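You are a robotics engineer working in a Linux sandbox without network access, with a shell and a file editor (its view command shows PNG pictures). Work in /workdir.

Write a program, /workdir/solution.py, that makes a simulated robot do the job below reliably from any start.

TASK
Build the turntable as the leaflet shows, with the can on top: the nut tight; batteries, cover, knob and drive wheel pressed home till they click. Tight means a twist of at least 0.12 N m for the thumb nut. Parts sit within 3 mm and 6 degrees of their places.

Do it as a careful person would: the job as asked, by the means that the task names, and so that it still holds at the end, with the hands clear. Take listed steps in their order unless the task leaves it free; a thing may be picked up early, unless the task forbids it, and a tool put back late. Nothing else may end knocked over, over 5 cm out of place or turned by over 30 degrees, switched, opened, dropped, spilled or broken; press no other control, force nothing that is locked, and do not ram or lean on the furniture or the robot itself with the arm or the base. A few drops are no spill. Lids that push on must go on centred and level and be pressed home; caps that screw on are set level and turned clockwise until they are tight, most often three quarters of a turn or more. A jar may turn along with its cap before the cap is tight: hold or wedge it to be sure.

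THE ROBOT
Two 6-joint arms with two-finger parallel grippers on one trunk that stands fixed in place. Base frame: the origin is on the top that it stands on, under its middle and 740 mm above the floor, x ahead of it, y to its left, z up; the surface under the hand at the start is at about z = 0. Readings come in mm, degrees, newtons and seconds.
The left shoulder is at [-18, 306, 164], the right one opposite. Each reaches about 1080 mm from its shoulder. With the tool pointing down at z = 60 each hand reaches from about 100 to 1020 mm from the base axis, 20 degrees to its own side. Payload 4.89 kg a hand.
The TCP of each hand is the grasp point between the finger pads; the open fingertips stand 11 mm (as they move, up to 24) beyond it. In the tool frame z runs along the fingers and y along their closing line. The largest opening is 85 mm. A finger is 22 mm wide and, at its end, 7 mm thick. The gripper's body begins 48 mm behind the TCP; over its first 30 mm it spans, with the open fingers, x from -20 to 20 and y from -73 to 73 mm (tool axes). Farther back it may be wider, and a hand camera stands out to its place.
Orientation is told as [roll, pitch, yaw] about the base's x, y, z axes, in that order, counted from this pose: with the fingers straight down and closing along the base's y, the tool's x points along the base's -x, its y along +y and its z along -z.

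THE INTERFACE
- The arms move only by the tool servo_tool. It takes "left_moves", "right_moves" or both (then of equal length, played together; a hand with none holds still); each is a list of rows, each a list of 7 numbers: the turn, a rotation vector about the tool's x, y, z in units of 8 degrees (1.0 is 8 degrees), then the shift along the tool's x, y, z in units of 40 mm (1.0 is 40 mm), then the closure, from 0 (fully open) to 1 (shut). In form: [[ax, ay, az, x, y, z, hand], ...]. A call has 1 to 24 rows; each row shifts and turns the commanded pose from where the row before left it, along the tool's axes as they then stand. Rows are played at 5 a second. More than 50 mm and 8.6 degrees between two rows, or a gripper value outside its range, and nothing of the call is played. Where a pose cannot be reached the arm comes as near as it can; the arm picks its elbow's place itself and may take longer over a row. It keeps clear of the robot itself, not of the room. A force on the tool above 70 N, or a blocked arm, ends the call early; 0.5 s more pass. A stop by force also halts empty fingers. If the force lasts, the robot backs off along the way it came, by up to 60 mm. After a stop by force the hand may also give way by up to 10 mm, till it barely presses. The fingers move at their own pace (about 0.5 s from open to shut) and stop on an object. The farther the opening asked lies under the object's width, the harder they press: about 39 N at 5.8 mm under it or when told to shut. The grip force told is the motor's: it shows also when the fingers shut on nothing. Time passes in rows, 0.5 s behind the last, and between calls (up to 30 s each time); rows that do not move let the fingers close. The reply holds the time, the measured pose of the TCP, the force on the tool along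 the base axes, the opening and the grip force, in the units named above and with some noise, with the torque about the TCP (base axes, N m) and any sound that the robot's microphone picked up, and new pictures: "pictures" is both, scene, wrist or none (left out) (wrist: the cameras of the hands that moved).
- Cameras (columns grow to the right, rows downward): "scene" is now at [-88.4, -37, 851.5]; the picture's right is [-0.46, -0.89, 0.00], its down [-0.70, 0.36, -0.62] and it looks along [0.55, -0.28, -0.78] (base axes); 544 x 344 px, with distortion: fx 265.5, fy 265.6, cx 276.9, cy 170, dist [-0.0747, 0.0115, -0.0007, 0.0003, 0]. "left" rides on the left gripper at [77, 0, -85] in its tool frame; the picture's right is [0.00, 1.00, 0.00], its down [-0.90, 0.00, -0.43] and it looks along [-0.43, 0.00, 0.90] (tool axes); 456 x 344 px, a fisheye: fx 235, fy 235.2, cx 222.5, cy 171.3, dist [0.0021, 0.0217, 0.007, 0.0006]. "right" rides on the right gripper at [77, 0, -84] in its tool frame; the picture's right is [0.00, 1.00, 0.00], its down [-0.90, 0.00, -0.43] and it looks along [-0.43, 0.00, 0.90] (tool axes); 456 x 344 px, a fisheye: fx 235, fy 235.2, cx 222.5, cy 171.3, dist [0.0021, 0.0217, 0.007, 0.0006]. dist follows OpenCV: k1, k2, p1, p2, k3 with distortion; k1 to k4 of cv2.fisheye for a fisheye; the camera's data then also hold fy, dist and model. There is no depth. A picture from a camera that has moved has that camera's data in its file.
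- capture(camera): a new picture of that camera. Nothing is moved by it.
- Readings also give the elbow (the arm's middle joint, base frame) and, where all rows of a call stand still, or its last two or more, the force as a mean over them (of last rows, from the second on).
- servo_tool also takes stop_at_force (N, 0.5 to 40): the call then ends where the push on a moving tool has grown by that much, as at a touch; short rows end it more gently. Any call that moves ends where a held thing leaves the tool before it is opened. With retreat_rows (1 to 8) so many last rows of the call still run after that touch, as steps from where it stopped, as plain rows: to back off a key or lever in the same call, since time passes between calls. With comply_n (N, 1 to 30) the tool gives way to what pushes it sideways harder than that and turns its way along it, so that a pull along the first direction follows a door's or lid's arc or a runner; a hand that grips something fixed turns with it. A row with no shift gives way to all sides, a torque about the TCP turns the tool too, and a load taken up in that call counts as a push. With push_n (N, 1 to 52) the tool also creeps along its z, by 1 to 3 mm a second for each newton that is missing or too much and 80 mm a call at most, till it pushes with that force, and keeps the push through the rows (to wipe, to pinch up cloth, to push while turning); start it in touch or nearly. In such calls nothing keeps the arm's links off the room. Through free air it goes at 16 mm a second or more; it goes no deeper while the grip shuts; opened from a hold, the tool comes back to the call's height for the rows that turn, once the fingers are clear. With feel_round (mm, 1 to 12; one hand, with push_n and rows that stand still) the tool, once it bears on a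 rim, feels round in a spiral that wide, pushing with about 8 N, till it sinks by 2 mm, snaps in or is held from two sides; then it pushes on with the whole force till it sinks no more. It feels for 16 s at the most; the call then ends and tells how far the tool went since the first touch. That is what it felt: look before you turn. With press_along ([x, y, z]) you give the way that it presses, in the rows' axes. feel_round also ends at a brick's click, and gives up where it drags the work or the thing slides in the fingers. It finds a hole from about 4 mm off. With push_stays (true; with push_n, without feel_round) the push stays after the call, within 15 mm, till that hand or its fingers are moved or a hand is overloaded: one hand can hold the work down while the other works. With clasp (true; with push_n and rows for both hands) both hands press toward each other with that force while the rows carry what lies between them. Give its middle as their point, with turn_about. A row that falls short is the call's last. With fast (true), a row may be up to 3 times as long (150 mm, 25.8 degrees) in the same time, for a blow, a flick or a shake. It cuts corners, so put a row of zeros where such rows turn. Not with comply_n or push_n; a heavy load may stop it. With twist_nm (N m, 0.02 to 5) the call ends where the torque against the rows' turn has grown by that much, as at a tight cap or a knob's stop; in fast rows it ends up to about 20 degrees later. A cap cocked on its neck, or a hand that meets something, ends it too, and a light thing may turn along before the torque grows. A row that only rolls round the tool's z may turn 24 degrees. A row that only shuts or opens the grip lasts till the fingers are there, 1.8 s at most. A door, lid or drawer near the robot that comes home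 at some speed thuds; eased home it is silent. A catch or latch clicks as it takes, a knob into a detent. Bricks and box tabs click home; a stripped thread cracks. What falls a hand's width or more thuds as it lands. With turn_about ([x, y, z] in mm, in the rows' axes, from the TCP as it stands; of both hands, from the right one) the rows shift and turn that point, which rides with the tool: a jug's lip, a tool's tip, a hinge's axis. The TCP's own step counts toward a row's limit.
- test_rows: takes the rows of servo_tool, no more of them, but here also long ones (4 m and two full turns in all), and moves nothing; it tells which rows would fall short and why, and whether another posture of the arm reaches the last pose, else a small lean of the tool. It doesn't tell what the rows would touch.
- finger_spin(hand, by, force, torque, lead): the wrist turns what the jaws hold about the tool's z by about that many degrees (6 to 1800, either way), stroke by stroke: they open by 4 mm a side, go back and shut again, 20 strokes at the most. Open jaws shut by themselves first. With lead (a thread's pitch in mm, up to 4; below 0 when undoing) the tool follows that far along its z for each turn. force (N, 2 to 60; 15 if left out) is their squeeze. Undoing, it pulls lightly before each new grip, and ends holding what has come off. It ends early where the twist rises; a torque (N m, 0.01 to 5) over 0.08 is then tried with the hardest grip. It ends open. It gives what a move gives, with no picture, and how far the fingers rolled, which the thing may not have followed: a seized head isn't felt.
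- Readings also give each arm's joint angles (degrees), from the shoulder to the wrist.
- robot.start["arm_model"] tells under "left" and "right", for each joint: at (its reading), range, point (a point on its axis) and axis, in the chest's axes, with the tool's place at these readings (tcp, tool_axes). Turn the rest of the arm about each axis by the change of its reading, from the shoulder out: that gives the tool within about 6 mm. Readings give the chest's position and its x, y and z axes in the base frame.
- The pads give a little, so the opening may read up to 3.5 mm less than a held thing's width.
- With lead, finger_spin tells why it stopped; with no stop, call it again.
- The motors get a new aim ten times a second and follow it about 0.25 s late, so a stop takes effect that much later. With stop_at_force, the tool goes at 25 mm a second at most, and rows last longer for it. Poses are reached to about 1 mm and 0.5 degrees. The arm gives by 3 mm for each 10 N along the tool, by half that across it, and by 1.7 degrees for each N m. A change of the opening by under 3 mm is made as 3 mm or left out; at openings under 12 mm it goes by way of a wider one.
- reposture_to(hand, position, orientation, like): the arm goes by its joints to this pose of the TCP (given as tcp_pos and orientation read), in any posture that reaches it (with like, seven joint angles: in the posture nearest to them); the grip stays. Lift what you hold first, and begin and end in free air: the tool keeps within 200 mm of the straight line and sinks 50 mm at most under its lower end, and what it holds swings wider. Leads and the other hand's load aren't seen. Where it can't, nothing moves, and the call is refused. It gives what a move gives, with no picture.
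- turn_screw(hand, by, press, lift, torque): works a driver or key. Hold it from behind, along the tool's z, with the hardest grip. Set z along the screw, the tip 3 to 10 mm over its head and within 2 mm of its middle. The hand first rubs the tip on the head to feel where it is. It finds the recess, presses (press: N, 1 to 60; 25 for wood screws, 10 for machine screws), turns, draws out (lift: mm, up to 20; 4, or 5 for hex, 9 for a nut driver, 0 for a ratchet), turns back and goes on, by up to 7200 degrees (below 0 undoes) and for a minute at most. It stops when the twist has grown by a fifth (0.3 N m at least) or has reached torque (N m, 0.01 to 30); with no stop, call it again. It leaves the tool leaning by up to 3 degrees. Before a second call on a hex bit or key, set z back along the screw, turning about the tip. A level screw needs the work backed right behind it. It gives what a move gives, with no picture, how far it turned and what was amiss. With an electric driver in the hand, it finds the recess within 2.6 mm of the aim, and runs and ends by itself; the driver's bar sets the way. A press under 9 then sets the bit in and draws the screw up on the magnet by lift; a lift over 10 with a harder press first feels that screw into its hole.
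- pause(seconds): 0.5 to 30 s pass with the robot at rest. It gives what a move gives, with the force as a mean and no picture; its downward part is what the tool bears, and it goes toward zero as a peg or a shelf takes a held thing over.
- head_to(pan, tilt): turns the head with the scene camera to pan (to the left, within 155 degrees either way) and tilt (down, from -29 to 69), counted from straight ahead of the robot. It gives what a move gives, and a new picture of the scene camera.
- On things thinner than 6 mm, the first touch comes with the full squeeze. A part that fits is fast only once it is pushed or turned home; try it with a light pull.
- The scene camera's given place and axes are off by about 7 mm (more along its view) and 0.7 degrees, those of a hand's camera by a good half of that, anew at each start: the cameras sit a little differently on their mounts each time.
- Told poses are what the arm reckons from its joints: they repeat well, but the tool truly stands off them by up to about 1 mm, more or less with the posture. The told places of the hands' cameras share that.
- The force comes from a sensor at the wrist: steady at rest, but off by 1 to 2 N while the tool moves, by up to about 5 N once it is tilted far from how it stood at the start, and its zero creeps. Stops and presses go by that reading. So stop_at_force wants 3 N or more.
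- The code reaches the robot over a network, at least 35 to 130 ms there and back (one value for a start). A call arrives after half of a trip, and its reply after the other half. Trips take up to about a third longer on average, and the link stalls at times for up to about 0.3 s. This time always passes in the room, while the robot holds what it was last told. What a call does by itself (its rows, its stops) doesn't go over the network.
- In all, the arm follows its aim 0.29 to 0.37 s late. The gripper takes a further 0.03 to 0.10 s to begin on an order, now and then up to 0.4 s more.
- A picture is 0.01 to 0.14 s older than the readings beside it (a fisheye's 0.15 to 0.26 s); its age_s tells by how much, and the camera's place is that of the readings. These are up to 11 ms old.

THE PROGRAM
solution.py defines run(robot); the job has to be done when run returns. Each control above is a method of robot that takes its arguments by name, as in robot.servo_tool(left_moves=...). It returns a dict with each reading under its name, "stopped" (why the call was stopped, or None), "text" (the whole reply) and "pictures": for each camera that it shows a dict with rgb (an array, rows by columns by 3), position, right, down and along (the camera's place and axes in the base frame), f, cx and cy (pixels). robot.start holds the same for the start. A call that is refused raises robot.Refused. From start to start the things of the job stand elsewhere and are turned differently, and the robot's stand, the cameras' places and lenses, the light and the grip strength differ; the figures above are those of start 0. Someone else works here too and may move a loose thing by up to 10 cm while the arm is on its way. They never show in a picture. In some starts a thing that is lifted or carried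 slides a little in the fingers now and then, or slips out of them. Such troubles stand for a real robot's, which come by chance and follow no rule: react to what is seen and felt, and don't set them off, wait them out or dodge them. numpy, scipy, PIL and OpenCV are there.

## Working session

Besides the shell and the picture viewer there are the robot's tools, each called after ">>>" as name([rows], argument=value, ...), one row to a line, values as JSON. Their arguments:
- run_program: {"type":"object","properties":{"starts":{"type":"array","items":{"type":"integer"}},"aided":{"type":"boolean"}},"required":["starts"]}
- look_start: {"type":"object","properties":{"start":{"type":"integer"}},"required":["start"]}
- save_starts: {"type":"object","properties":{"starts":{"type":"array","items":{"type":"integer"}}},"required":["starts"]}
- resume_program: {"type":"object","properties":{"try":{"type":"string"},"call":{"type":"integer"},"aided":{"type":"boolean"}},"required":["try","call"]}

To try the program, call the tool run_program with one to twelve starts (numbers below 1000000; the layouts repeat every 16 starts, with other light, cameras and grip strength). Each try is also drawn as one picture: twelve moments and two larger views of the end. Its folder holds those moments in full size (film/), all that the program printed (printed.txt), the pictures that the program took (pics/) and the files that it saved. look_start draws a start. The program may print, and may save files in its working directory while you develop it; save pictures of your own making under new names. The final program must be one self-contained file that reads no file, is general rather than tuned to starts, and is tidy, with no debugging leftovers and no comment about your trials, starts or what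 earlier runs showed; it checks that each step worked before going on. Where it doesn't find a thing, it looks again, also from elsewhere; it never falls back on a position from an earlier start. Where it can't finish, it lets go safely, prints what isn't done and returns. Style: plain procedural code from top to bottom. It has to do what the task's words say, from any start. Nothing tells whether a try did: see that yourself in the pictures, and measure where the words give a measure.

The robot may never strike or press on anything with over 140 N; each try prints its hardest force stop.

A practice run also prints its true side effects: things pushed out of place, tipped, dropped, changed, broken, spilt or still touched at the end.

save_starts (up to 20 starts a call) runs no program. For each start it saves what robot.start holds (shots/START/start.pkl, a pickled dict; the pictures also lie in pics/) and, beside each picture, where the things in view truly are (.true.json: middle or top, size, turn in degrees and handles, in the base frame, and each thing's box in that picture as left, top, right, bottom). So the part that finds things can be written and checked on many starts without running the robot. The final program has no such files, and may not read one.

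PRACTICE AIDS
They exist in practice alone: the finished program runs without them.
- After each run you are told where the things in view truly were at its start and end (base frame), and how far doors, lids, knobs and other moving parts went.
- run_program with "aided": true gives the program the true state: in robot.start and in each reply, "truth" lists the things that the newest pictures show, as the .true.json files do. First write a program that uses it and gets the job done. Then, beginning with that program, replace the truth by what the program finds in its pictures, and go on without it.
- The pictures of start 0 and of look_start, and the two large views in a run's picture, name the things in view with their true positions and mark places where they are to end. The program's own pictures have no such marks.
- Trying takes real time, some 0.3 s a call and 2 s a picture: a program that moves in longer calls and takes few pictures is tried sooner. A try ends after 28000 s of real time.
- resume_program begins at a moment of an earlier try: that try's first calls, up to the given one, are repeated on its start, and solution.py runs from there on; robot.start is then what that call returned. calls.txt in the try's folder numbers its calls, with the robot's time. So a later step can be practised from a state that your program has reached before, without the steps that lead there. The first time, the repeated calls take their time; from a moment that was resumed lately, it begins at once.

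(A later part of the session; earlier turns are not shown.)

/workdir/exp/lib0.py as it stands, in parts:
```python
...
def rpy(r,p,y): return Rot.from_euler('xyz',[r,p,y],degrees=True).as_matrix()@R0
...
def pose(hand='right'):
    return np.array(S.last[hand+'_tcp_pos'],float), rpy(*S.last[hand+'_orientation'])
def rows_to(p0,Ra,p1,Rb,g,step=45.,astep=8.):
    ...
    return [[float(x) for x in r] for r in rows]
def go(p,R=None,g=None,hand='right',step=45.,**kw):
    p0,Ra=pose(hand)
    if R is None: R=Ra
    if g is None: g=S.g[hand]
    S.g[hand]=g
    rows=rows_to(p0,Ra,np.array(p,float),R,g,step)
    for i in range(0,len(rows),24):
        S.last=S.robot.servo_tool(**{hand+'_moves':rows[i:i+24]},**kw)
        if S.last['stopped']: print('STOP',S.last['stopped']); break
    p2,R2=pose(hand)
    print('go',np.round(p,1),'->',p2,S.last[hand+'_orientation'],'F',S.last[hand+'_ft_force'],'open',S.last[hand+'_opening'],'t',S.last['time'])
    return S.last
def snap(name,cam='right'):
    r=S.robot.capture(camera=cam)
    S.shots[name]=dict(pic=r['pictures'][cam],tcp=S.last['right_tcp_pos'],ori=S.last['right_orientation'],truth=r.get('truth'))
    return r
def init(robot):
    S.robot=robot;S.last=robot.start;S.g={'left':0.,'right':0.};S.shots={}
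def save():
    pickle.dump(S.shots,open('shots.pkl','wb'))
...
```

View /workdir/v/a.png

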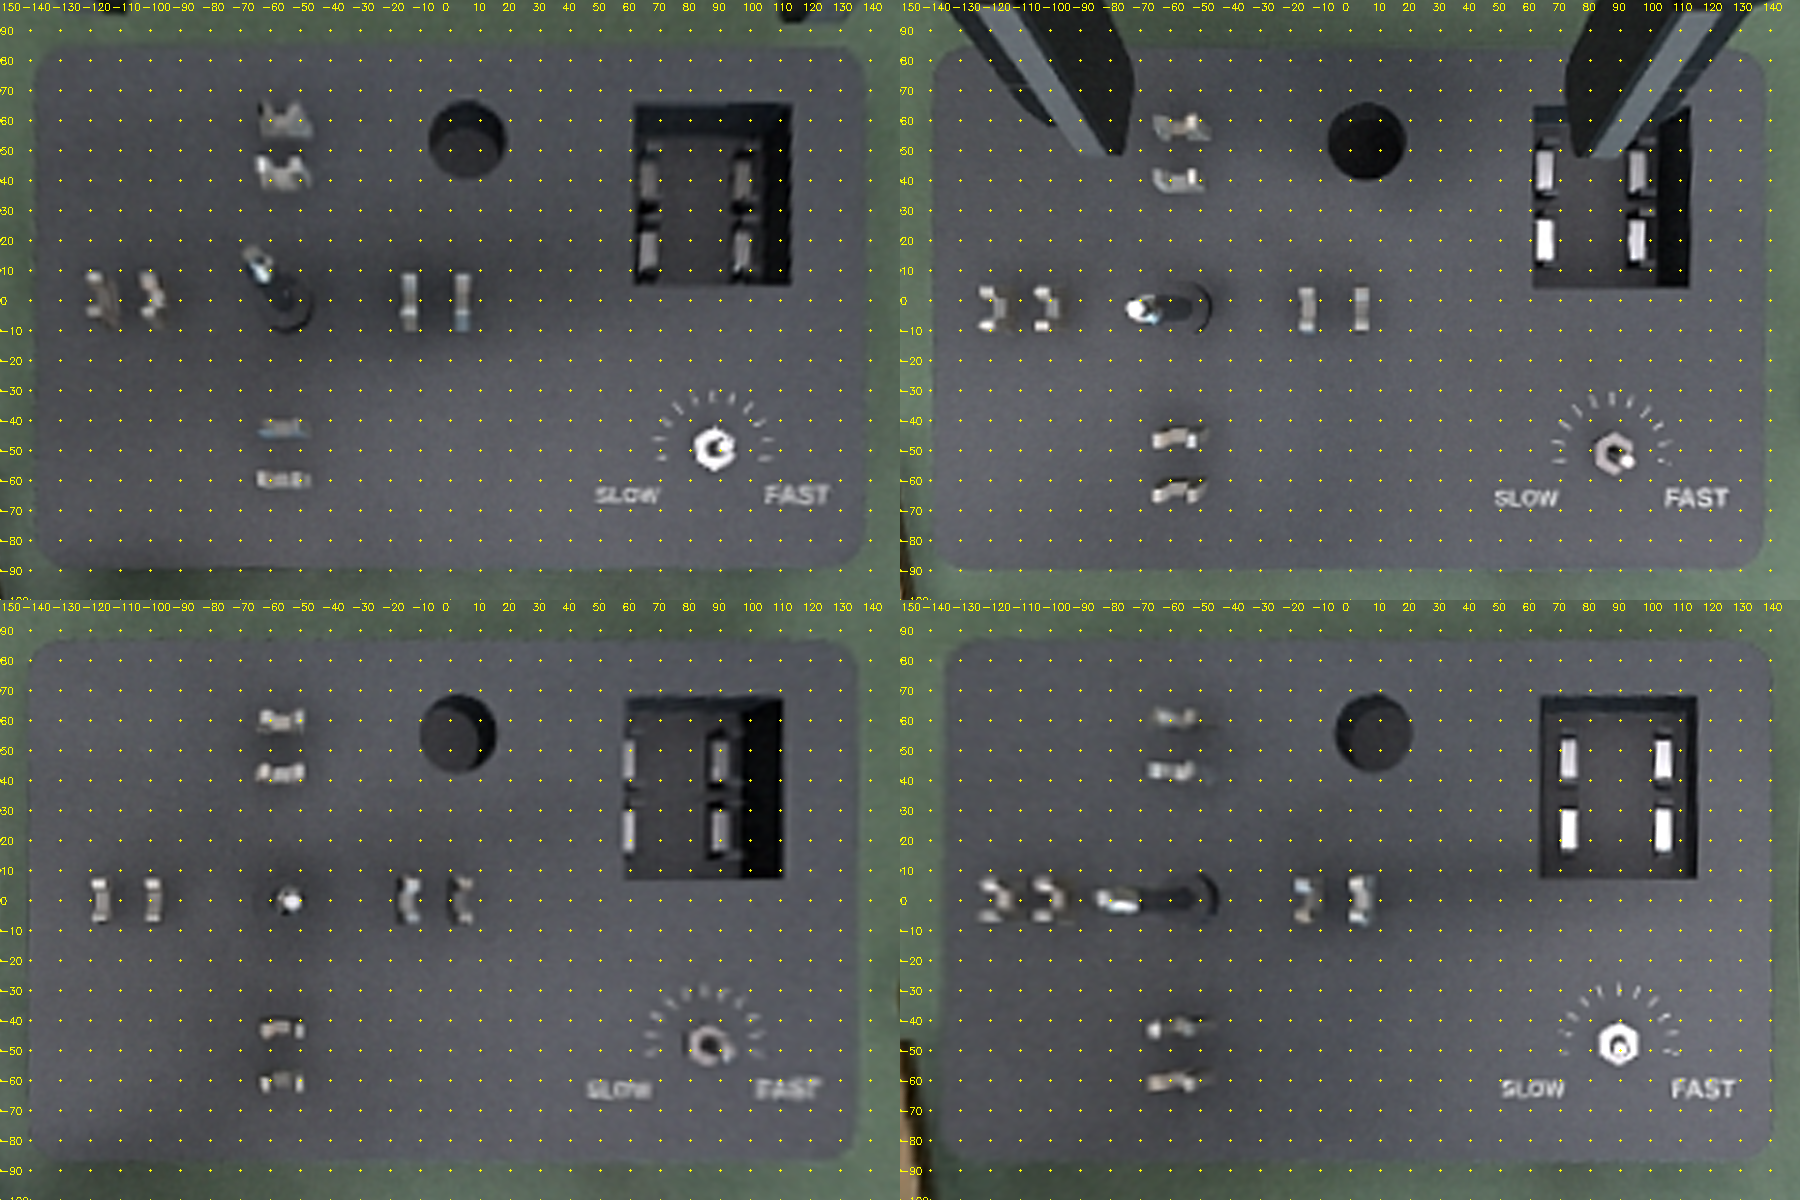

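```bash
cd /workdir; python3 - <<'E'
import json,numpy as np
S={}
for s in range(16):
    T={}
    for cam in ['scene','right','left']:
        for t in json.load(open(f'shots/{s}/pics/000_{cam}.true.json'))['things']:
            T[(t['name'],tuple(t['centre']))]=t; S.setdefault(t['name'],set()).add(tuple(t['size']))
    r=sorted((round(np.hypot(k[1][0]-60,k[1][1]+420)),k[0][-7:]) for k in T)
    b=[t for t in T.values() if t['name']=='turntable base'][0];a=np.radians(b['yaw'])
    f=lambda u,v:round(np.hypot(b['centre'][0]+u*np.cos(a)-v*np.sin(a)-60,b['centre'][1]+u*np.sin(a)+v*np.cos(a)+420))
    print(s,r[:3],'cradle',f(-56,-50),'spindle',f(-56,0),'pot',f(88,-48))
print(S)
E
python3 - <<'E'
import re
s=open('/workdir/exp/lib0.py').read()
s=s.replace("""    rows=rows_to(p0,Ra,np.array(p,float),R,g,step)
""","""    rows=rows_to(p0,Ra,np.array(p,float),R,g,step)+[[0,0,0,0,0,0,g]]*still
""").replace("step=45.,**kw):","step=45.,still=4,**kw):")
open('/workdir/exp/lib0.py','w').write(s)
E
cat > exp/e3.py <<'E'
def test(p,R,via=None):
    p0,Ra=pose()
    rv=Rot.from_matrix(Ra.T@R).as_rotvec(degrees=True)
    r=S.robot.test_rows(right_moves=[[*map(float,rv/8),*map(float,Ra.T@(np.array(p)-p0)/40),0]])
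    return r
def run(robot):
    init(robot)
    go([250,-700,200],rpy(0,0,0))
    r=test([148,-558,20],rpy(0,0,0)); print(r)
    for ang in (-60,):
      for z in (15,60,120,200):
        for rad in (140,160,180,200,220):
            p=[60+rad*np.cos(np.radians(ang)),-420+rad*np.sin(np.radians(ang)),z]
            for yaw in (-150,-60,30,120):
                r=test(p,rpy(0,0,yaw)); print(z,rad,yaw,r['text'].replace('\n',' | ')[:260])
    go([330,-493,220],rpy(0,0,0))
    c=np.array([306,-493,0.]); Rb=Rot.from_euler('z',-97,degrees=True).as_matrix()
    k=0
    for (u,v,z,yaw,pitch) in [(0,20,200,0,0),(50,60,130,0,20),(88,45,60,0,0),(88,20,110,0,0),(88,-30,65,0,0),(88,20,70,90,0),(50,0,130,90,0),(20,55,60,90,0),(-56,0,110,90,0),(-56,0,110,0,0),(-56,60,110,0,0),(0,0,110,-90,0),(70,20,80,-90,0),(0,0,200,-90,0),(50,20,130,-170,0),(50,20,130,-135,0),(50,20,130,-45,0),(50,20,130,45,0),(-56,0,110,45,0),(-56,0,110,-45,0)]:
        p=c+Rb@np.array([u,v,z]); R=rpy(0,pitch,yaw-7)
        p0,_=pose(); 
        go([p[0],p[1],max(p[2],p0[2],110)],R,still=0)
        go(p,R); go(p,R); snap('b%d'%k); k+=1
    save()
E
cat exp/lib0.py exp/e3.py > solution.py
```

```text
0 [(164, 'motor'), (195, 'battery'), (231, 'roller')] cradle 204 spindle 253 pot 243
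1 [(179, 'battery'), (207, 'roller'), (237, 'roller')] cradle 198 spindle 247 pot 264
2 [(205, 'battery'), (212, 'motor'), (246, 'roller')] cradle 225 spindle 273 pot 303
3 [(213, 'motor'), (267, 'battery'), (284, 'le base')] cradle 217 spindle 266 pot 295
4 [(212, 'battery'), (235, 'motor'), (245, 'battery')] cradle 236 spindle 286 pot 268
5 [(227, 'motor'), (234, 'battery'), (241, 'roller')] cradle 200 spindle 249 pot 228
6 [(184, 'motor'), (217, 'ed knob'), (230, 'battery')] cradle 171 spindle 217 pot 268
7 [(202, 'battery'), (244, 'roller'), (258, 'le base')] cradle 215 spindle 264 pot 228
8 [(235, 'battery'), (238, 'motor'), (244, 'roller')] cradle 264 spindle 313 pot 277
9 [(213, 'battery'), (231, 'roller'), (244, 'motor')] cradle 236 spindle 285 pot 239
10 [(175, 'roller'), (184, 'battery'), (216, 'roller')] cradle 175 spindle 222 pot 263
11 [(254, 'battery'), (254, 'motor'), (269, 'le base')] cradle 218 spindle 268 pot 250
12 [(217, 'battery'), (232, 'roller'), (267, 'roller')] cradle 226 spindle 275 pot 258
13 [(201, 'battery'), (204, 'roller'), (243, 'roller')] cradle 254 spindle 304 pot 286
14 [(147, 'motor'), (180, 'battery'), (204, 'battery')] cradle 337 spindle 385 pot 337
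15 [(173, 'battery'), (202, 'roller'), (231, 'ed knob')] cradle 236 spindle 285 pot 259
{'turntable base': {(280.0, 176.0, 80.0)}, 'motor': {(25.0, 25.0, 41.0)}, 'roller': {(23.0, 16.0, 16.0)}, 'ball bearing': {(24.0, 24.0, 10.0)}, 'platter': {(140.0, 140.0, 22.0)}, 'plinth': {(56.0, 56.0, 40.0)}, 'display can': {(45.0, 45.0, 128.0)}, 'battery': {(49.0, 14.0, 14.0)}, 'battery cover': {(61.0, 69.0, 16.0)}, 'speed knob': {(24.0, 24.0, 17.0)}, 'drive wheel': {(24.0, 24.0, 11.0)}, 'thumb nut': {(25.0, 25.0, 12.0)}}
```

>>> run_program(starts=[0])

```text
start 0: the program ran to its end; ended at 115 s after 163 calls; force stops 0; side effects: none; picture: runs/005_start0/film.png
truly, at the start (base frame, mm): turntable base middle [306.0, -493.0, 40.0], turned -97.0 degrees; motor middle [148.0, -558.0, 21.0], turned 168.0 degrees; roller middle [243.0, -156.0, 16.0], turned -88.0 degrees; roller middle [245.0, -200.0, 16.0], turned -88.0 degrees; roller middle [247.0, -244.0, 16.0], turned -88.0 degrees; roller middle [249.0, -288.0, 16.0], turned -88.0 degrees; ball bearing middle [160.0, -702.0, 5.0], turned -169.0 degrees; platter middle [381.0, -208.0, 11.0], turned 172.0 degrees; plinth middle [395.0, -743.0, 20.0], turned -176.0 degrees; display can middle [480.0, -824.0, 64.0], turned -102.0 degrees; battery middle [180.0, -181.0, 15.0], turned -88.0 degrees; battery middle [184.0, -269.0, 15.0], turned -88.0 degrees; battery cover middle [367.0, -855.0, 8.0], turned -107.0 degrees; speed knob middle [254.0, -732.0, 9.0], turned -180.0 degrees; drive wheel middle [264.0, -783.0, 6.0], turned -153.0 degrees; thumb nut middle [247.0, -680.0, 6.0], turned 164.0 degrees
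truly, at the end (base frame, mm): turntable base middle [306.0, -493.0, 40.0], turned -97.0 degrees; motor middle [148.0, -558.0, 21.0], turned 168.0 degrees; roller middle [243.0, -156.0, 16.0], turned -88.0 degrees; roller middle [245.0, -200.0, 16.0], turned -88.0 degrees; roller middle [247.0, -244.0, 16.0], turned -88.0 degrees; roller middle [249.0, -288.0, 16.0], turned -88.0 degrees; ball bearing middle [160.0, -702.0, 5.0], turned -169.0 degrees; platter middle [381.0, -208.0, 11.0], turned 172.0 degrees; plinth middle [395.0, -743.0, 20.0], turned -176.0 degrees; display can middle [480.0, -824.0, 64.0], turned -102.0 degrees; battery middle [180.0, -181.0, 15.0], turned -88.0 degrees; battery middle [184.0, -269.0, 15.0], turned -88.0 degrees; battery cover middle [367.0, -855.0, 8.0], turned -107.0 degrees; thumb nut middle [247.0, -680.0, 6.0], turned 164.0 degrees; turntable leaflet middle [556.0, -535.0, 133.0], turned -94.0 degrees; parts board middle [211.0, -223.0, 5.0], turned -88.0 degrees
 [-0.3, 0.4, -97.2] F [0.4, 0.6, -0.1] open 85.1 t 71.1
go [ 317.3 -564.9   80. ] -> [ 317.4 -565.    80.8] [0.2, 0.0, -96.7] F [0.4, 0.1, 0.4] open 85.1 t 72.8
go [ 317.3 -564.9   80. ] -> [ 317.6 -564.9   79.9] [0.1, -0.5, -97.2] F [0.6, 0.1, 0.1] open 85.1 t 74.4
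go [ 306. -493.  200.] -> [ 305.8 -492.7  199.7] [0.0, 0.0, -97.2] F [0.5, 0.4, -0.3] open 85.1 t 75.9
go [ 306. -493.  200.] -> [ 306.7 -493.2  200.9] [-0.1, 0.1, -96.7] F [0.8, 0.2, -0.4] open 85.1 t 77.6
go [ 306. -493.  200.] -> [ 305.5 -493.6  199.9] [-0.1, 0.2, -97.2] F [0.7, 0.6, -0.3] open 85.1 t 79.2
go [ 319.8 -545.1  199.9] -> [ 320.3 -544.8  199.8] [0.0, -0.3, -176.9] F [0.3, 1.2, 0.1] open 85.1 t 82.0
go [ 319.8 -545.1  130. ] -> [ 319.5 -544.7  130.2] [-0.1, 0.5, -176.8] F [0.2, 0.4, 0.1] open 85.1 t 83.8
go [ 319.8 -545.1  130. ] -> [ 320.7 -545.1  129.3] [0.1, -0.2, -177.3] F [0.2, 0.5, 0.3] open 85.1 t 85.5
go [ 319.8 -545.1  130. ] -> [ 318.9 -545.7  129.8] [-0.1, 0.2, -141.6] F [0.5, 0.1, -0.2] open 85.1 t 87.2
go [ 319.8 -545.1  130. ] -> [ 319.5 -544.4  129.9] [0.1, -0.3, -142.1] F [0.4, 0.3, 0.0] open 85.1 t 88.9
go [ 319.8 -545.1  130. ] -> [ 320.1 -545.7  129.9] [-0.1, 0.2, -142.1] F [0.7, 0.4, 0.1] open 85.1 t 90.5
go [ 319.8 -545.1  130. ] -> [ 320.1 -544.4  130.2] [0.0, 0.2, -51.9] F [0.3, 0.6, 0.3] open 85.1 t 93.7
go [ 319.8 -545.1  130. ] -> [ 319.4 -545.1  130.1] [-0.2, -0.5, -51.9] F [0.2, 0.6, -0.4] open 85.1 t 95.4
go [ 319.8 -545.1  130. ] -> [ 319.4 -545.2  130.1] [0.0, 0.2, -52.4] F [0.4, 0.8, -0.4] open 85.1 t 97.0
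go [ 319.8 -545.1  130.1] -> [ 319.4 -545.2  129.8] [0.1, 0.2, 37.9] F [0.2, 0.5, -0.3] open 85.1 t 100.2
go [ 319.8 -545.1  130. ] -> [ 320.  -545.8  129.8] [-0.2, -0.5, 38.4] F [0.6, 0.5, -0.2] open 85.1 t 101.8
go [ 319.8 -545.1  130. ] -> [ 320.1 -544.3  130.7] [0.1, 0.2, 37.9] F [0.4, 0.6, -0.3] open 85.1 t 103.5
go [ 312.8 -437.4  130.7] -> [ 312.5 -437.4  130.3] [0.0, 0.2, 37.8] F [0.3, 0.3, 0.3] open 85.1 t 104.9
go [ 312.8 -437.4  110. ] -> [ 312.8 -437.9  110. ] [0.2, -0.3, 37.9] F [0.3, 0.1, -0.2] open 85.1 t 106.6
go [ 312.8 -437.4  110. ] -> [ 313.2 -436.9  110. ] [0.0, 0.1, 38.4] F [0.5, 0.3, -0.4] open 85.1 t 108.2
go [ 312.8 -437.4  110. ] -> [ 312.9 -437.3  110.5] [0.0, -0.1, -52.4] F [0.3, 0.5, -0.5] open 85.1 t 111.4
go [ 312.8 -437.4  110. ] -> [ 312.9 -437.3  109.5] [0.0, -0.1, -51.8] F [0.4, 0.0, 0.1] open 85.1 t 113.0
go [ 312.8 -437.4  110. ] -> [ 312.9 -437.3  110.4] [0.0, -0.1, -51.8] F [0.1, 0.2, 0.0] open 85.1 t 114.7
```

```bash
cd /workdir; head -82 runs/005_start0/printed.txt | cut -c1-330 | awk 'NR<=2 || /^(15|120) /' 
```

```text
go [ 250 -700  200] -> [ 250.1 -700.2  199.6] [0.0, 0.0, 0.0] F [0.6, -0.1, 0.1] open 85.1 t 2.7
{'stopped': None, 'text': "right hand would fall short: row 1 (row 1: the arm would meet the robot's body; short by 65.0 mm and 0.0 degrees; no clear posture reaches the last pose from here; it does with the tool turned by [0.0, 15.0, 0.0] degrees about the base axes)", 'right hand would fall short': "row 1 (row 1: the arm would
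15 140 -150 right hand would fall short: row 1 (row 1: the arm would meet the robot's body; short by 114.0 mm and 63.0 degrees; no clear posture reaches the last pose from here)
15 140 -60 right hand would fall short: row 1 (row 1: the arm would meet the robot's body; short by 86.0 mm and 19.0 degrees; no clear posture reaches the last pose from here; it does with the tool turned by [26.0, 15.0, 0.0] degrees about the base axes)
15 140 30 right hand would fall short: row 1 (row 1: the arm would meet the robot's body; short by 86.0 mm and 10.0 degrees; no clear posture reaches the last pose from here)
15 140 120 right hand would fall short: row 1 (row 1: joint 6 at its end (1 is at the shoulder); short by 95.0 mm and 42.0 degrees; no clear posture reaches the last pose from here; it does with the tool turned by [4.0, 14.0, 0.0] degrees about the base axes)
15 160 -150 right hand would fall short: row 1 (row 1: the arm would meet the robot's body; short by 95.0 mm and 55.0 degrees; no clear posture reaches the last pose from here; it does with the tool turned by [26.0, 15.0, 0.0] degrees about the base axes)
15 160 -60 right hand would fall short: row 1 (row 1: the arm would meet the robot's body; short by 72.0 mm and 17.0 degrees; no clear posture reaches the last pose from here; it does with the tool turned by [8.0, 29.0, 0.0] degrees about the base axes)
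15 160 30 right hand would fall short: row 1 (row 1: the arm would meet the robot's body; short by 71.0 mm and 8.0 degrees; no clear posture reaches the last pose from here; it does with the tool turned by [8.0, 29.0, 0.0] degrees about the base axes)
15 160 120 right hand would fall short: row 1 (row 1: joint 6 at its end (1 is at the shoulder); short by 86.0 mm and 39.0 degrees; no clear posture reaches the last pose from here; it does with the tool turned by [4.0, 14.0, 0.0] degrees about the base axes)
15 180 -150 right hand would fall short: row 1 (row 1: the arm would meet the robot's body; short by 75.0 mm and 47.0 degrees; no clear posture reaches the last pose from here; it does with the tool turned by [-7.0, 13.0, 0.0] degrees about the base axes)
15 180 -60 right hand would fall short: row 1 (row 1: the arm would meet the robot's body; short by 60.0 mm and 15.0 degrees; no clear posture reaches the last pose from here; it does with the tool turned by [-7.0, 13.0, 0.0] degrees about the base axes)
15 180 30 right hand would fall short: row 1 (row 1: the arm would meet the robot's body; short by 59.0 mm and 7.0 degrees; no clear posture reaches the last pose from here; it does with the tool turned by [-7.0, 13.0, 0.0] degrees about the base axes)
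15 180 120 right hand would fall short: row 1 (row 1: joint 6 at its end (1 is at the shoulder); short by 77.0 mm and 37.0 degrees; no clear posture reaches the last pose from here; it does with the tool turned by [-7.0, 13.0, 0.0] degrees about the base axes)
15 200 -150 right hand would fall short: row 1 (row 1: the arm would meet the robot's body; short by 46.0 mm and 30.0 degrees; another posture of the arm reaches the last pose)
15 200 -60 right hand would fall short: row 1 (row 1: the arm would meet the robot's body; short by 47.0 mm and 13.0 degrees; another posture of the arm reaches the last pose)
15 200 30 right hand would fall short: row 1 (row 1: the arm would meet the robot's body; short by 46.0 mm and 6.0 degrees; another posture of the arm reaches the last pose)
15 200 120 right hand would fall short: row 1 (row 1: joint 6 at its end (1 is at the shoulder); short by 70.0 mm and 36.0 degrees; another posture of the arm reaches the last pose)
15 220 -150 right hand would fall short: row 1 (row 1: the arm would meet the robot's body; short by 32.0 mm and 22.0 degrees; no clear posture reaches the last pose from here; it does with the tool turned by [13.0, 7.0, 0.0] degrees about the base axes)
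15 220 -60 right hand would fall short: row 1 (row 1: the arm would meet the robot's body; short by 33.0 mm and 9.0 degrees; no clear posture reaches the last pose from here; it does with the tool turned by [-7.0, 13.0, 0.0] degrees about the base axes)
15 220 30 right hand would fall short: row 1 (row 1: the arm would meet the robot's body; short by 33.0 mm and 5.0 degrees; no clear posture reaches the last pose from here; it does with the tool turned by [-14.0, 4.0, 0.0] degrees about the base axes)
15 220 120 right hand would fall short: row 1 (row 1: joint 6 at its end (1 is at the shoulder); short by 63.0 mm and 35.0 degrees; another posture of the arm reaches the last pose)
120 140 -150 right hand would fall short: row 1 (row 1: the arm would meet the robot's body; short by 63.0 mm and 44.0 degrees; no clear posture reaches the last pose from here; it does with the tool turned by [26.0, 15.0, 0.0] degrees about the base axes)
120 140 -60 right hand would fall short: row 1 (row 1: the arm would meet the robot's body; short by 69.0 mm and 19.0 degrees; no clear posture reaches the last pose from here; it does with the tool turned by [8.0, 29.0, 0.0] degrees about the base axes)
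120 140 30 right hand would fall short: row 1 (row 1: the arm would meet the robot's body; short by 68.0 mm and 10.0 degrees; no clear posture reaches the last pose from here; it does with the tool turned by [26.0, 15.0, 0.0] degrees about the base axes)
120 140 120 right hand would fall short: row 1 (row 1: joint 6 at its end (1 is at the shoulder); short by 75.0 mm and 42.0 degrees; no clear posture reaches the last pose from here; it does with the tool turned by [8.0, 29.0, 0.0] degrees about the base axes)
120 160 -150 right hand would fall short: row 1 (row 1: the arm would meet the robot's body; short by 45.0 mm and 35.0 degrees; no clear posture reaches the last pose from here; it does with the tool turned by [13.0, 7.0, 0.0] degrees about the base axes)
120 160 -60 right hand would fall short: row 1 (row 1: the arm would meet the robot's body; short by 46.0 mm and 14.0 degrees; no clear posture reaches the last pose from here; it does with the tool turned by [4.0, 14.0, 0.0] degrees about the base axes)
120 160 30 right hand would fall short: row 1 (row 1: the arm would meet the robot's body; short by 48.0 mm and 7.0 degrees; no clear posture reaches the last pose from here; it does with the tool turned by [4.0, 14.0, 0.0] degrees about the base axes)
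120 160 120 right hand would fall short: row 1 (row 1: joint 6 at its end (1 is at the shoulder); short by 66.0 mm and 39.0 degrees; no clear posture reaches the last pose from here; it does with the tool turned by [4.0, 14.0, 0.0] degrees about the base axes)
120 180 -150 right hand would fall short: row 1 (row 1: the arm would meet the robot's body; short by 19.0 mm and 16.0 degrees; no clear posture reaches the last pose from here; it does with the tool turned by [13.0, 7.0, 0.0] degrees about the base axes)
120 180 -60 right hand would fall short: row 1 (row 1: the arm would meet the robot's body; short by 20.0 mm and 7.0 degrees; no clear posture reaches the last pose from here; it does with the tool turned by [-7.0, 13.0, 0.0] degrees about the base axes)
120 180 30 right hand would fall short: row 1 (row 1: the arm would meet the robot's body; short by 22.0 mm and 4.0 degrees; no clear posture reaches the last pose from here; it does with the tool turned by [-7.0, 13.0, 0.0] degrees about the base axes)
120 180 120 right hand would fall short: row 1 (row 1: joint 6 at its end (1 is at the shoulder); short by 57.0 mm and 37.0 degrees; no clear posture reaches the last pose from here; it does with the tool turned by [-7.0, 13.0, 0.0] degrees about the base axes)
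120 200 -150 every row is in reach
120 200 -60 every row is in reach
120 200 30 every row is in reach
120 200 120 right hand would fall short: row 1 (row 1: joint 6 at its end (1 is at the shoulder); short by 49.0 mm and 36.0 degrees; another posture of the arm reaches the last pose)
120 220 -150 every row is in reach
120 220 -60 every row is in reach
120 220 30 every row is in reach
120 220 120 right hand would fall short: row 1 (row 1: joint 6 at its end (1 is at the shoulder); short by 42.0 mm and 35.0 degrees; another posture of the arm reaches the last pose)
```

```bash
cd /workdir; grep '^go' runs/005_start0/printed.txt | sed 's/F .*open/ /' | head -24
cat > exp/e4.py <<'E'
def rep(tag):
    L=S.last; print(tag,L['right_tcp_pos'],L['right_orientation'],L['right_joint angles'],L['time'])
def run(robot):
    init(robot)
    Z=[0]*7
    go([320,-545,130],rpy(0,0,0))
    for i in range(2):
        S.last=robot.servo_tool(right_moves=[Z]); rep('zero')
    for d in [1,1,-1,-1,0.05,-0.05,0.01,-0.01]:
        S.last=robot.servo_tool(right_moves=[[0,0,d,0,0,0,0]]+[Z]*3); rep('rz %g'%d)
        S.last=robot.servo_tool(right_moves=[Z]); rep('   zero')
    for d in [0.5,0.5,-0.5,-0.5,20,-20]:
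        S.last=robot.servo_tool(right_moves=[[0,0,0,d/40,0,0,0]]+[Z]*3); rep('dx %g'%d)
        S.last=robot.servo_tool(right_moves=[Z]); rep('   zero')
    for g in [0.2,0.4,0.6,0.7,0.8,0.9,1.0,0.9,0.8,0.78,0.76,0.74]:
        S.last=robot.servo_tool(right_moves=[[0,0,0,0,0,0,g]]*2); print('g',g,S.last['right_opening'],S.last['right_gripper_force'],S.last['time'])
    S.g['right']=1.0
    go([250,-830,130]); go([250,-830,40])
    S.last=robot.servo_tool(right_moves=[[0,0,0,0,0,0.1,1]]*10,stop_at_force=4); print(S.last['text']); print(S.last.keys())
    for i in range(2):
        S.last=robot.servo_tool(right_moves=[[0,0,0,0,0,0,1]]*2); print(S.last['right_tcp_pos'],S.last['right_ft_force'])
    for i in range(4):
        S.last=robot.servo_tool(right_moves=[[0,0,0,0,0,1/40,1]]+[[0,0,0,0,0,0,1]]*3); print(S.last['right_tcp_pos'],S.last['right_ft_force'])
    S.last=robot.servo_tool(right_moves=[[0,0,0,0,0,-20/40,1]]+[[0,0,0,0,0,0,1]]*3); print(S.last['right_tcp_pos'],S.last['right_ft_force'])
    for g in [0.85,0.7,0.5,0.3,0.0]:
        go([250,-830,35],g=g)
        S.last=robot.servo_tool(right_moves=[[0,0,0,0,0,0.025,g]]*24+[],stop_at_force=3)
        if not S.last['stopped']: S.last=robot.servo_tool(right_moves=[[0,0,0,0,0,0.025,g]]*24+[],stop_at_force=3)
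        print(g,S.last['stopped'],S.last['right_tcp_pos'],S.last['right_ft_force'],S.last['right_opening'])
        go([250,-830,35],g=g)
E
cat exp/lib0.py exp/e4.py > solution.py
```

```text
go [ 250 -700  200] -> [ 250.1 -700.2  199.6] [0.0, 0.0, 0.0]   85.1 t 2.7
go [ 330 -493  220] -> [ 329.7 -493.1  220. ] [0.0, 0.0, 0.0]   85.1 t 9.5
go [ 325.9 -495.4  220. ] -> [ 325.9 -495.7  219.8] [0.0, -0.1, -7.0]   85.1 t 10.4
go [ 325.9 -495.4  200. ] -> [ 325.8 -494.8  200. ] [0.0, 0.0, -6.9]   85.1 t 12.1
go [ 325.9 -495.4  200. ] -> [ 326.1 -496.2  200.2] [0.0, 0.0, -6.9]   85.1 t 13.7
go [ 359.5 -549.9  200.2] -> [ 359.1 -549.7  199.8] [-0.1, 20.3, -7.1]   85.1 t 15.1
go [ 359.5 -549.9  130. ] -> [ 359.9 -548.8  130. ] [0.2, 19.7, -7.0]   85.1 t 17.0
go [ 359.5 -549.9  130. ] -> [ 359.  -551.1  130. ] [-0.3, 19.8, -7.2]   85.1 t 18.6
go [ 339.9 -585.8  130. ] -> [ 340.4 -586.2  130.2] [0.3, 0.4, -7.1]   85.1 t 19.9
go [ 339.9 -585.8   60. ] -> [ 339.3 -585.    59.9] [0.0, 0.0, -7.1]   85.1 t 21.8
go [ 339.9 -585.8   60. ] -> [ 340.3 -585.5   60. ] [0.0, 0.0, -7.1]   85.1 t 23.4
go [ 315.1 -582.8  110. ] -> [ 315.7 -583.6  109.7] [-0.1, -0.2, -6.6]   85.1 t 24.6
go [ 315.1 -582.8  110. ] -> [ 315.2 -583.2  109.8] [0.0, -0.1, -7.1]   85.1 t 26.2
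go [ 315.1 -582.8  110. ] -> [ 314.  -582.4  110.8] [0.0, -0.1, -7.1]   85.1 t 27.9
go [ 265.5 -576.7  110.8] -> [ 266.  -576.8  110.2] [0.1, 0.1, -7.0]   85.1 t 29.0
go [ 265.5 -576.7   65. ] -> [ 265.3 -576.7   65.5] [0.1, 0.2, -7.1]   85.1 t 30.9
go [ 265.5 -576.7   65. ] -> [ 265.2 -576.7   64.4] [0.0, -0.2, -6.6]   85.1 t 32.5
go [ 315.1 -582.8  110. ] -> [ 316.5 -582.4  110.5] [-0.1, 0.1, 83.0]   85.1 t 35.7
go [ 315.1 -582.8   70. ] -> [ 314.1 -583.1   69.9] [0.3, 0.0, 83.0]   85.1 t 37.4
go [ 315.1 -582.8   70. ] -> [ 315.6 -582.6   69.9] [-0.2, 0.2, 83.0]   85.1 t 39.0
go [ 299.9 -542.6  130. ] -> [ 300.  -542.6  130.2] [0.0, 0.3, 83.0]   85.1 t 40.1
go [ 299.9 -542.6  130. ] -> [ 300.1 -542.7  130.2] [-0.1, -0.3, 83.0]   85.1 t 41.8
go [ 299.9 -542.6  130. ] -> [ 300.1 -542.7  130.2] [-0.1, -0.3, 83.0]   85.1 t 43.5
go [ 358.2 -519.6  130.2] -> [ 357.3 -519.8  129.1] [0.6, 0.4, 83.0]   85.1 t 44.6
```

>>> run_program(starts=[0], aided=true)

```text
start 0: the program ran to its end; ended at 106 s after 69 calls; force stops 0; side effects: none; picture: runs/006_start0/film.png
truly, at the start (base frame, mm): turntable base middle [306.0, -493.0, 40.0], turned -97.0 degrees; motor middle [148.0, -558.0, 21.0], turned 168.0 degrees; roller middle [243.0, -156.0, 16.0], turned -88.0 degrees; roller middle [245.0, -200.0, 16.0], turned -88.0 degrees; roller middle [247.0, -244.0, 16.0], turned -88.0 degrees; roller middle [249.0, -288.0, 16.0], turned -88.0 degrees; ball bearing middle [160.0, -702.0, 5.0], turned -169.0 degrees; platter middle [381.0, -208.0, 11.0], turned 172.0 degrees; plinth middle [395.0, -743.0, 20.0], turned -176.0 degrees; display can middle [480.0, -824.0, 64.0], turned -102.0 degrees; battery middle [180.0, -181.0, 15.0], turned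 -88.0 degrees; battery middle [184.0, -269.0, 15.0], turned -88.0 degrees; battery cover middle [367.0, -855.0, 8.0], turned -107.0 degrees; speed knob middle [254.0, -732.0, 9.0], turned -180.0 degrees; drive wheel middle [264.0, -783.0, 6.0], turned -153.0 degrees; thumb nut middle [247.0, -680.0, 6.0], turned 164.0 degrees
truly, at the end (base frame, mm): turntable base middle [306.0, -493.0, 40.0], turned -97.0 degrees; roller middle [243.0, -156.0, 16.0], turned -88.0 degrees; roller middle [245.0, -200.0, 16.0], turned -88.0 degrees; roller middle [247.0, -244.0, 16.0], turned -88.0 degrees; roller middle [249.0, -288.0, 16.0], turned -88.0 degrees; ball bearing middle [160.0, -702.0, 5.0], turned -169.0 degrees; platter middle [381.0, -208.0, 11.0], turned 172.0 degrees; plinth middle [395.0, -743.0, 20.0], turned -176.0 degrees; battery middle [180.0, -181.0, 15.0], turned -88.0 degrees; battery middle [184.0, -269.0, 15.0], turned -88.0 degrees; battery cover middle [367.0, -855.0, 8.0], turned -107.0 degrees; speed knob middle [254.0, -732.0, 9.0], turned -180.0 degrees; drive wheel middle [329.0, -750.0, 6.0], turned -136.0 degrees; thumb nut middle [247.0, -680.0, 6.0], turned 164.0 degrees; trivet frame middle [330.0, 73.0, 6.0], turned -89.0 degrees; long black tile middle [206.0, 13.0, 4.0], turned -84.0 degrees
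rce', 'right_joint angles', 'right_elbow', "right joints allow a turn about the tool's z of", 'chest position', 'chest axes', 'head pan, tilt', 'stopped in row 6 (right hand)', 'truth', 'pictures'])
[250.0, -830.1, 23.9] [0.2, 0.3, 0.6]
[250.0, -830.1, 23.9] [0.3, 0.4, 0.3]
[250.0, -830.1, 23.9] [-0.1, 1.2, 3.3]
[250.0, -830.1, 23.9] [0.1, 1.9, 5.6]
[250.0, -830.1, 23.9] [-0.2, 2.7, 8.3]
[250.0, -830.1, 23.9] [-0.3, 3.5, 11.0]
[250.1, -829.7, 40.2] [0.2, 0.2, -0.7]
go [ 250 -830   35] -> [ 249.6 -830.5   35. ] [0.0, 0.0, 0.0] F [0.5, 0.6, 0.1] open 12.9 t 69.4
0.85 stopped in row 13 (right hand): the force on the tool changed by as much as was asked; the commanded pose now lies on the row's line, as far along as the tool got [249.7, -830.5, 24.3] [0.3, 0.3, 0.5] 12.9
go [ 250 -830   35] -> [ 250.2 -829.9   34.8] [0.0, 0.0, 0.0] F [0.4, 0.3, -0.4] open 12.9 t 74.1
go [ 250 -830   35] -> [ 250.2 -829.9   34.7] [0.0, 0.0, 0.0] F [0.4, 0.4, -0.6] open 25.9 t 76.0
0.7 stopped in row 13 (right hand): the force on the tool changed by as much as was asked; the commanded pose now lies on the row's line, as far along as the tool got [250.3, -830.3, 23.9] [0.4, -0.1, 0.7] 25.9
go [ 250 -830   35] -> [ 249.3 -829.3   35.6] [0.0, 0.0, 0.0] F [0.1, 0.1, -0.3] open 25.9 t 80.8
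go [ 250 -830   35] -> [ 250.3 -830.    34.4] [0.0, 0.0, 0.0] F [0.5, 1.0, 0.1] open 42.9 t 82.5
0.5 stopped in row 15 (right hand): the force on the tool changed by as much as was asked; the commanded pose now lies on the row's line, as far along as the tool got [250.2, -830.5, 22.1] [0.5, 0.5, 0.2] 42.9
go [ 250 -830   35] -> [ 250.5 -830.3   34.9] [0.0, 0.0, 0.0] F [0.8, 0.4, -0.5] open 42.9 t 87.7
go [ 250 -830   35] -> [ 249.7 -829.6   34.5] [0.0, 0.0, 0.0] F [0.6, 0.1, -0.4] open 59.9 t 89.5
0.3 stopped in row 18 (right hand): the force on the tool changed by as much as was asked; the commanded pose now lies on the row's line, as far along as the tool got [250.1, -829.3, 19.0] [0.7, 0.2, 0.3] 59.9
go [ 250 -830   35] -> [ 249.3 -830.1   34.7] [0.0, 0.0, 0.0] F [0.1, 0.4, -0.6] open 59.9 t 95.4
go [ 250 -830   35] -> [ 250.3 -830.7   35.4] [0.0, 0.0, 0.0] F [0.4, 0.3, -0.6] open 84.7 t 97.2
0.0 stopped in row 3 (right hand): the force on the tool changed by as much as was asked; the commanded pose now lies on the row's line, as far along as the tool got [250.8, -830.3, 11.0] [0.2, 0.7, 0.8] 84.7
go [ 250 -830   35] -> [ 250.2 -829.5   35.1] [0.0, 0.0, 0.0] F [0.3, 0.4, -0.5] open 84.7 t 105.6
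```

```bash
cd /workdir; head -68 runs/006_start0/printed.txt | cut -c1-250 | grep -v '^left\|^chest\|^head'; ls runs/006_start0/film; python3 - <<'E'
import cv2,glob,numpy as np
f=sorted(glob.glob('runs/006_start0/film/*.png'))
ims=[cv2.imread(x) for x in f]; print(ims[0].shape)
h,w=ims[0].shape[:2]
ims=[cv2.resize(i[int(h*.3):int(h*.7),int(w*.6):int(w*.85)],(300,300)) for i in ims]
cv2.imwrite('v/a.png',np.vstack([np.hstack(ims[:6]),np.hstack(ims[6:])]))
E
```

```text
go [ 320 -545  130] -> [ 319.8 -545.6  129.7] [0.0, 0.0, 0.0] F [0.3, -0.1, 0.3] open 85.1 t 3.3
zero [319.8, -545.7, 129.7] [0.0, 0.0, 0.0] [-53.5, -27.9, 0.0, 143.3, 115.4, 90.0, -53.5] 4.1
zero [319.9, -545.7, 129.7] [0.0, 0.0, 0.0] [-53.5, -27.9, 0.0, 143.3, 115.4, 90.0, -53.5] 5.0
rz 1 [319.8, -545.6, 129.6] [0.0, 0.0, -8.1] [-53.5, -27.9, 0.0, 143.3, 115.4, 90.0, -45.4] 6.4
   zero [319.8, -545.6, 129.6] [0.0, 0.0, -8.1] [-53.5, -27.9, 0.0, 143.3, 115.4, 90.0, -45.4] 7.3
rz 1 [319.9, -545.6, 129.6] [0.0, 0.0, -15.8] [-53.5, -27.9, 0.0, 143.3, 115.4, 90.0, -37.7] 8.7
   zero [319.8, -545.6, 129.6] [0.0, 0.0, -15.8] [-53.5, -27.9, 0.0, 143.3, 115.4, 90.0, -37.7] 9.6
rz -1 [319.8, -545.6, 129.6] [0.0, 0.0, -8.0] [-53.5, -27.9, 0.0, 143.3, 115.4, 90.0, -45.5] 11.0
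   zero [319.9, -545.6, 129.6] [0.0, 0.0, -8.1] [-53.5, -27.9, 0.0, 143.3, 115.4, 90.0, -45.5] 11.9
rz -1 [319.6, -545.6, 130.4] [0.0, 0.0, 0.0] [-53.5, -28.0, 0.0, 143.2, 115.2, 90.0, -53.5] 13.3
   zero [319.6, -545.6, 130.4] [0.0, 0.0, 0.0] [-53.5, -28.0, 0.0, 143.2, 115.2, 90.0, -53.5] 14.2
rz 0.05 [319.6, -545.6, 130.4] [0.0, 0.0, -0.5] [-53.5, -28.0, 0.0, 143.2, 115.2, 90.0, -53.0] 15.7
   zero [319.6, -545.6, 130.4] [0.0, 0.0, -0.5] [-53.5, -28.0, 0.0, 143.2, 115.2, 90.0, -53.0] 16.5
rz -0.05 [319.6, -545.5, 130.3] [0.0, 0.0, 0.0] [-53.5, -28.0, 0.0, 143.2, 115.2, 90.0, -53.5] 18.0
   zero [319.6, -545.5, 130.3] [0.0, 0.0, 0.0] [-53.5, -28.0, 0.0, 143.2, 115.2, 90.0, -53.5] 18.8
rz 0.01 [319.5, -545.5, 130.3] [0.0, 0.0, 0.0] [-53.5, -28.0, 0.0, 143.2, 115.2, 90.0, -53.5] 20.3
   zero [319.6, -545.5, 130.3] [0.0, 0.0, 0.0] [-53.5, -28.0, 0.0, 143.2, 115.2, 90.0, -53.5] 21.1
rz -0.01 [319.5, -545.5, 130.3] [0.0, 0.0, 0.0] [-53.5, -28.0, 0.0, 143.2, 115.2, 90.0, -53.5] 22.6
   zero [319.5, -545.5, 130.3] [0.0, 0.0, 0.0] [-53.5, -28.0, 0.0, 143.2, 115.2, 90.0, -53.5] 23.4
dx 0.5 [319.5, -545.5, 130.3] [0.0, 0.0, 0.0] [-53.5, -28.0, 0.0, 143.2, 115.2, 90.0, -53.5] 24.9
   zero [319.5, -545.5, 130.3] [0.0, 0.0, 0.0] [-53.5, -28.0, 0.0, 143.2, 115.2, 90.0, -53.5] 25.8
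dx 0.5 [318.8, -545.2, 130.4] [0.0, 0.0, 0.0] [-53.6, -28.2, 0.0, 143.3, 115.1, 90.0, -53.6] 27.2
   zero [318.8, -545.1, 130.4] [0.0, 0.0, 0.0] [-53.6, -28.2, 0.0, 143.3, 115.1, 90.0, -53.6] 28.1
dx -0.5 [319.6, -545.6, 130.3] [0.0, 0.0, 0.0] [-53.5, -28.0, 0.0, 143.2, 115.2, 90.0, -53.5] 29.5
   zero [319.5, -545.6, 130.3] [0.0, 0.0, 0.0] [-53.5, -28.0, 0.0, 143.2, 115.2, 90.0, -53.5] 30.4
dx -0.5 [319.6, -545.6, 130.3] [0.0, 0.0, 0.0] [-53.5, -28.0, 0.0, 143.2, 115.2, 90.0, -53.5] 31.8
   zero [319.6, -545.6, 130.3] [0.0, 0.0, 0.0] [-53.5, -28.0, 0.0, 143.2, 115.2, 90.0, -53.5] 32.7
dx 20 [300.2, -545.1, 129.7] [0.0, 0.0, 0.0] [-57.3, -32.2, 0.0, 145.0, 112.8, 90.0, -57.3] 34.1
   zero [300.2, -545.1, 129.6] [0.0, 0.0, 0.0] [-57.3, -32.2, 0.0, 145.0, 112.8, 90.0, -57.3] 35.0
dx -20 [319.8, -545.2, 129.5] [0.0, 0.0, 0.0] [-53.4, -27.9, 0.0, 143.3, 115.4, 90.0, -53.4] 36.5
   zero [319.8, -545.2, 129.5] [0.0, 0.0, 0.0] [-53.4, -27.9, 0.0, 143.3, 115.4, 90.0, -53.4] 37.3
g 0.2 68.1 0.0 38.5
g 0.4 51.1 0.0 39.8
g 0.6 34.0 0.1 41.1
g 0.7 25.2 0.0 42.3
g 0.8 17.0 0.1 43.6
g 0.9 8.5 0.1 44.8
g 1.0 0.0 28.9 46.1
g 0.9 8.1 0.0 47.3
g 0.8 16.6 0.2 48.6
g 0.78 16.6 0.0 49.7
g 0.76 20.0 0.1 50.8
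g 0.74 22.9 0.0 51.8
go [ 250 -830  130] -> [ 249.5 -830.2  129.9] [0.0, 0.0, 0.0] F [0.3, 0.3, 0.0] open 0.0 t 54.7
go [ 250 -830   40] -> [ 250.  -829.5   40.1] [0.0, 0.0, 0.0] F [0.2, 0.4, 0.0] open 0.0 t 56.5
time: 58.3
right_tcp_pos: [250.0, -830.2, 23.9]
right_orientation: [0.0, 0.0, 0.0]
right_ft_force: [0.1, 0.2, 1.3]
right_torque: [-0.02, 0.01, 0.01]
right_opening: 0.0
right_gripper_force: 30.9
right_joint angles: [-82.4, 12.9, 0.0, 129.9, 142.8, 90.0, -82.4]
right_elbow: [78.8, -513.1, 578.1]
right joints allow a turn about the tool's z of: [250.0, -90.0]
stopped in row 6 (right hand): the force on the tool changed by as much as was asked; the commanded pose now lies on the row's line, as far along as the tool got
dict_keys(['stopped', 'text', 'time', 'left_tcp_pos', 'left_orientation', 'left_ft_force', 'left_torque', 'left_opening', 'left_gripper_force', 'left_joint angles', 'left_elbow', 'right_tcp_pos', 'right_orientation', 'right_ft_force', 'right_torque',
00_0s.png
01_12s.png
02_18s.png
03_30s.png
04_41s.png
05_46s.png
06_58s.png
07_63s.png
08_76s.png
09_88s.png
10_94s.png
11_106s.png
(400, 640, 3)
```

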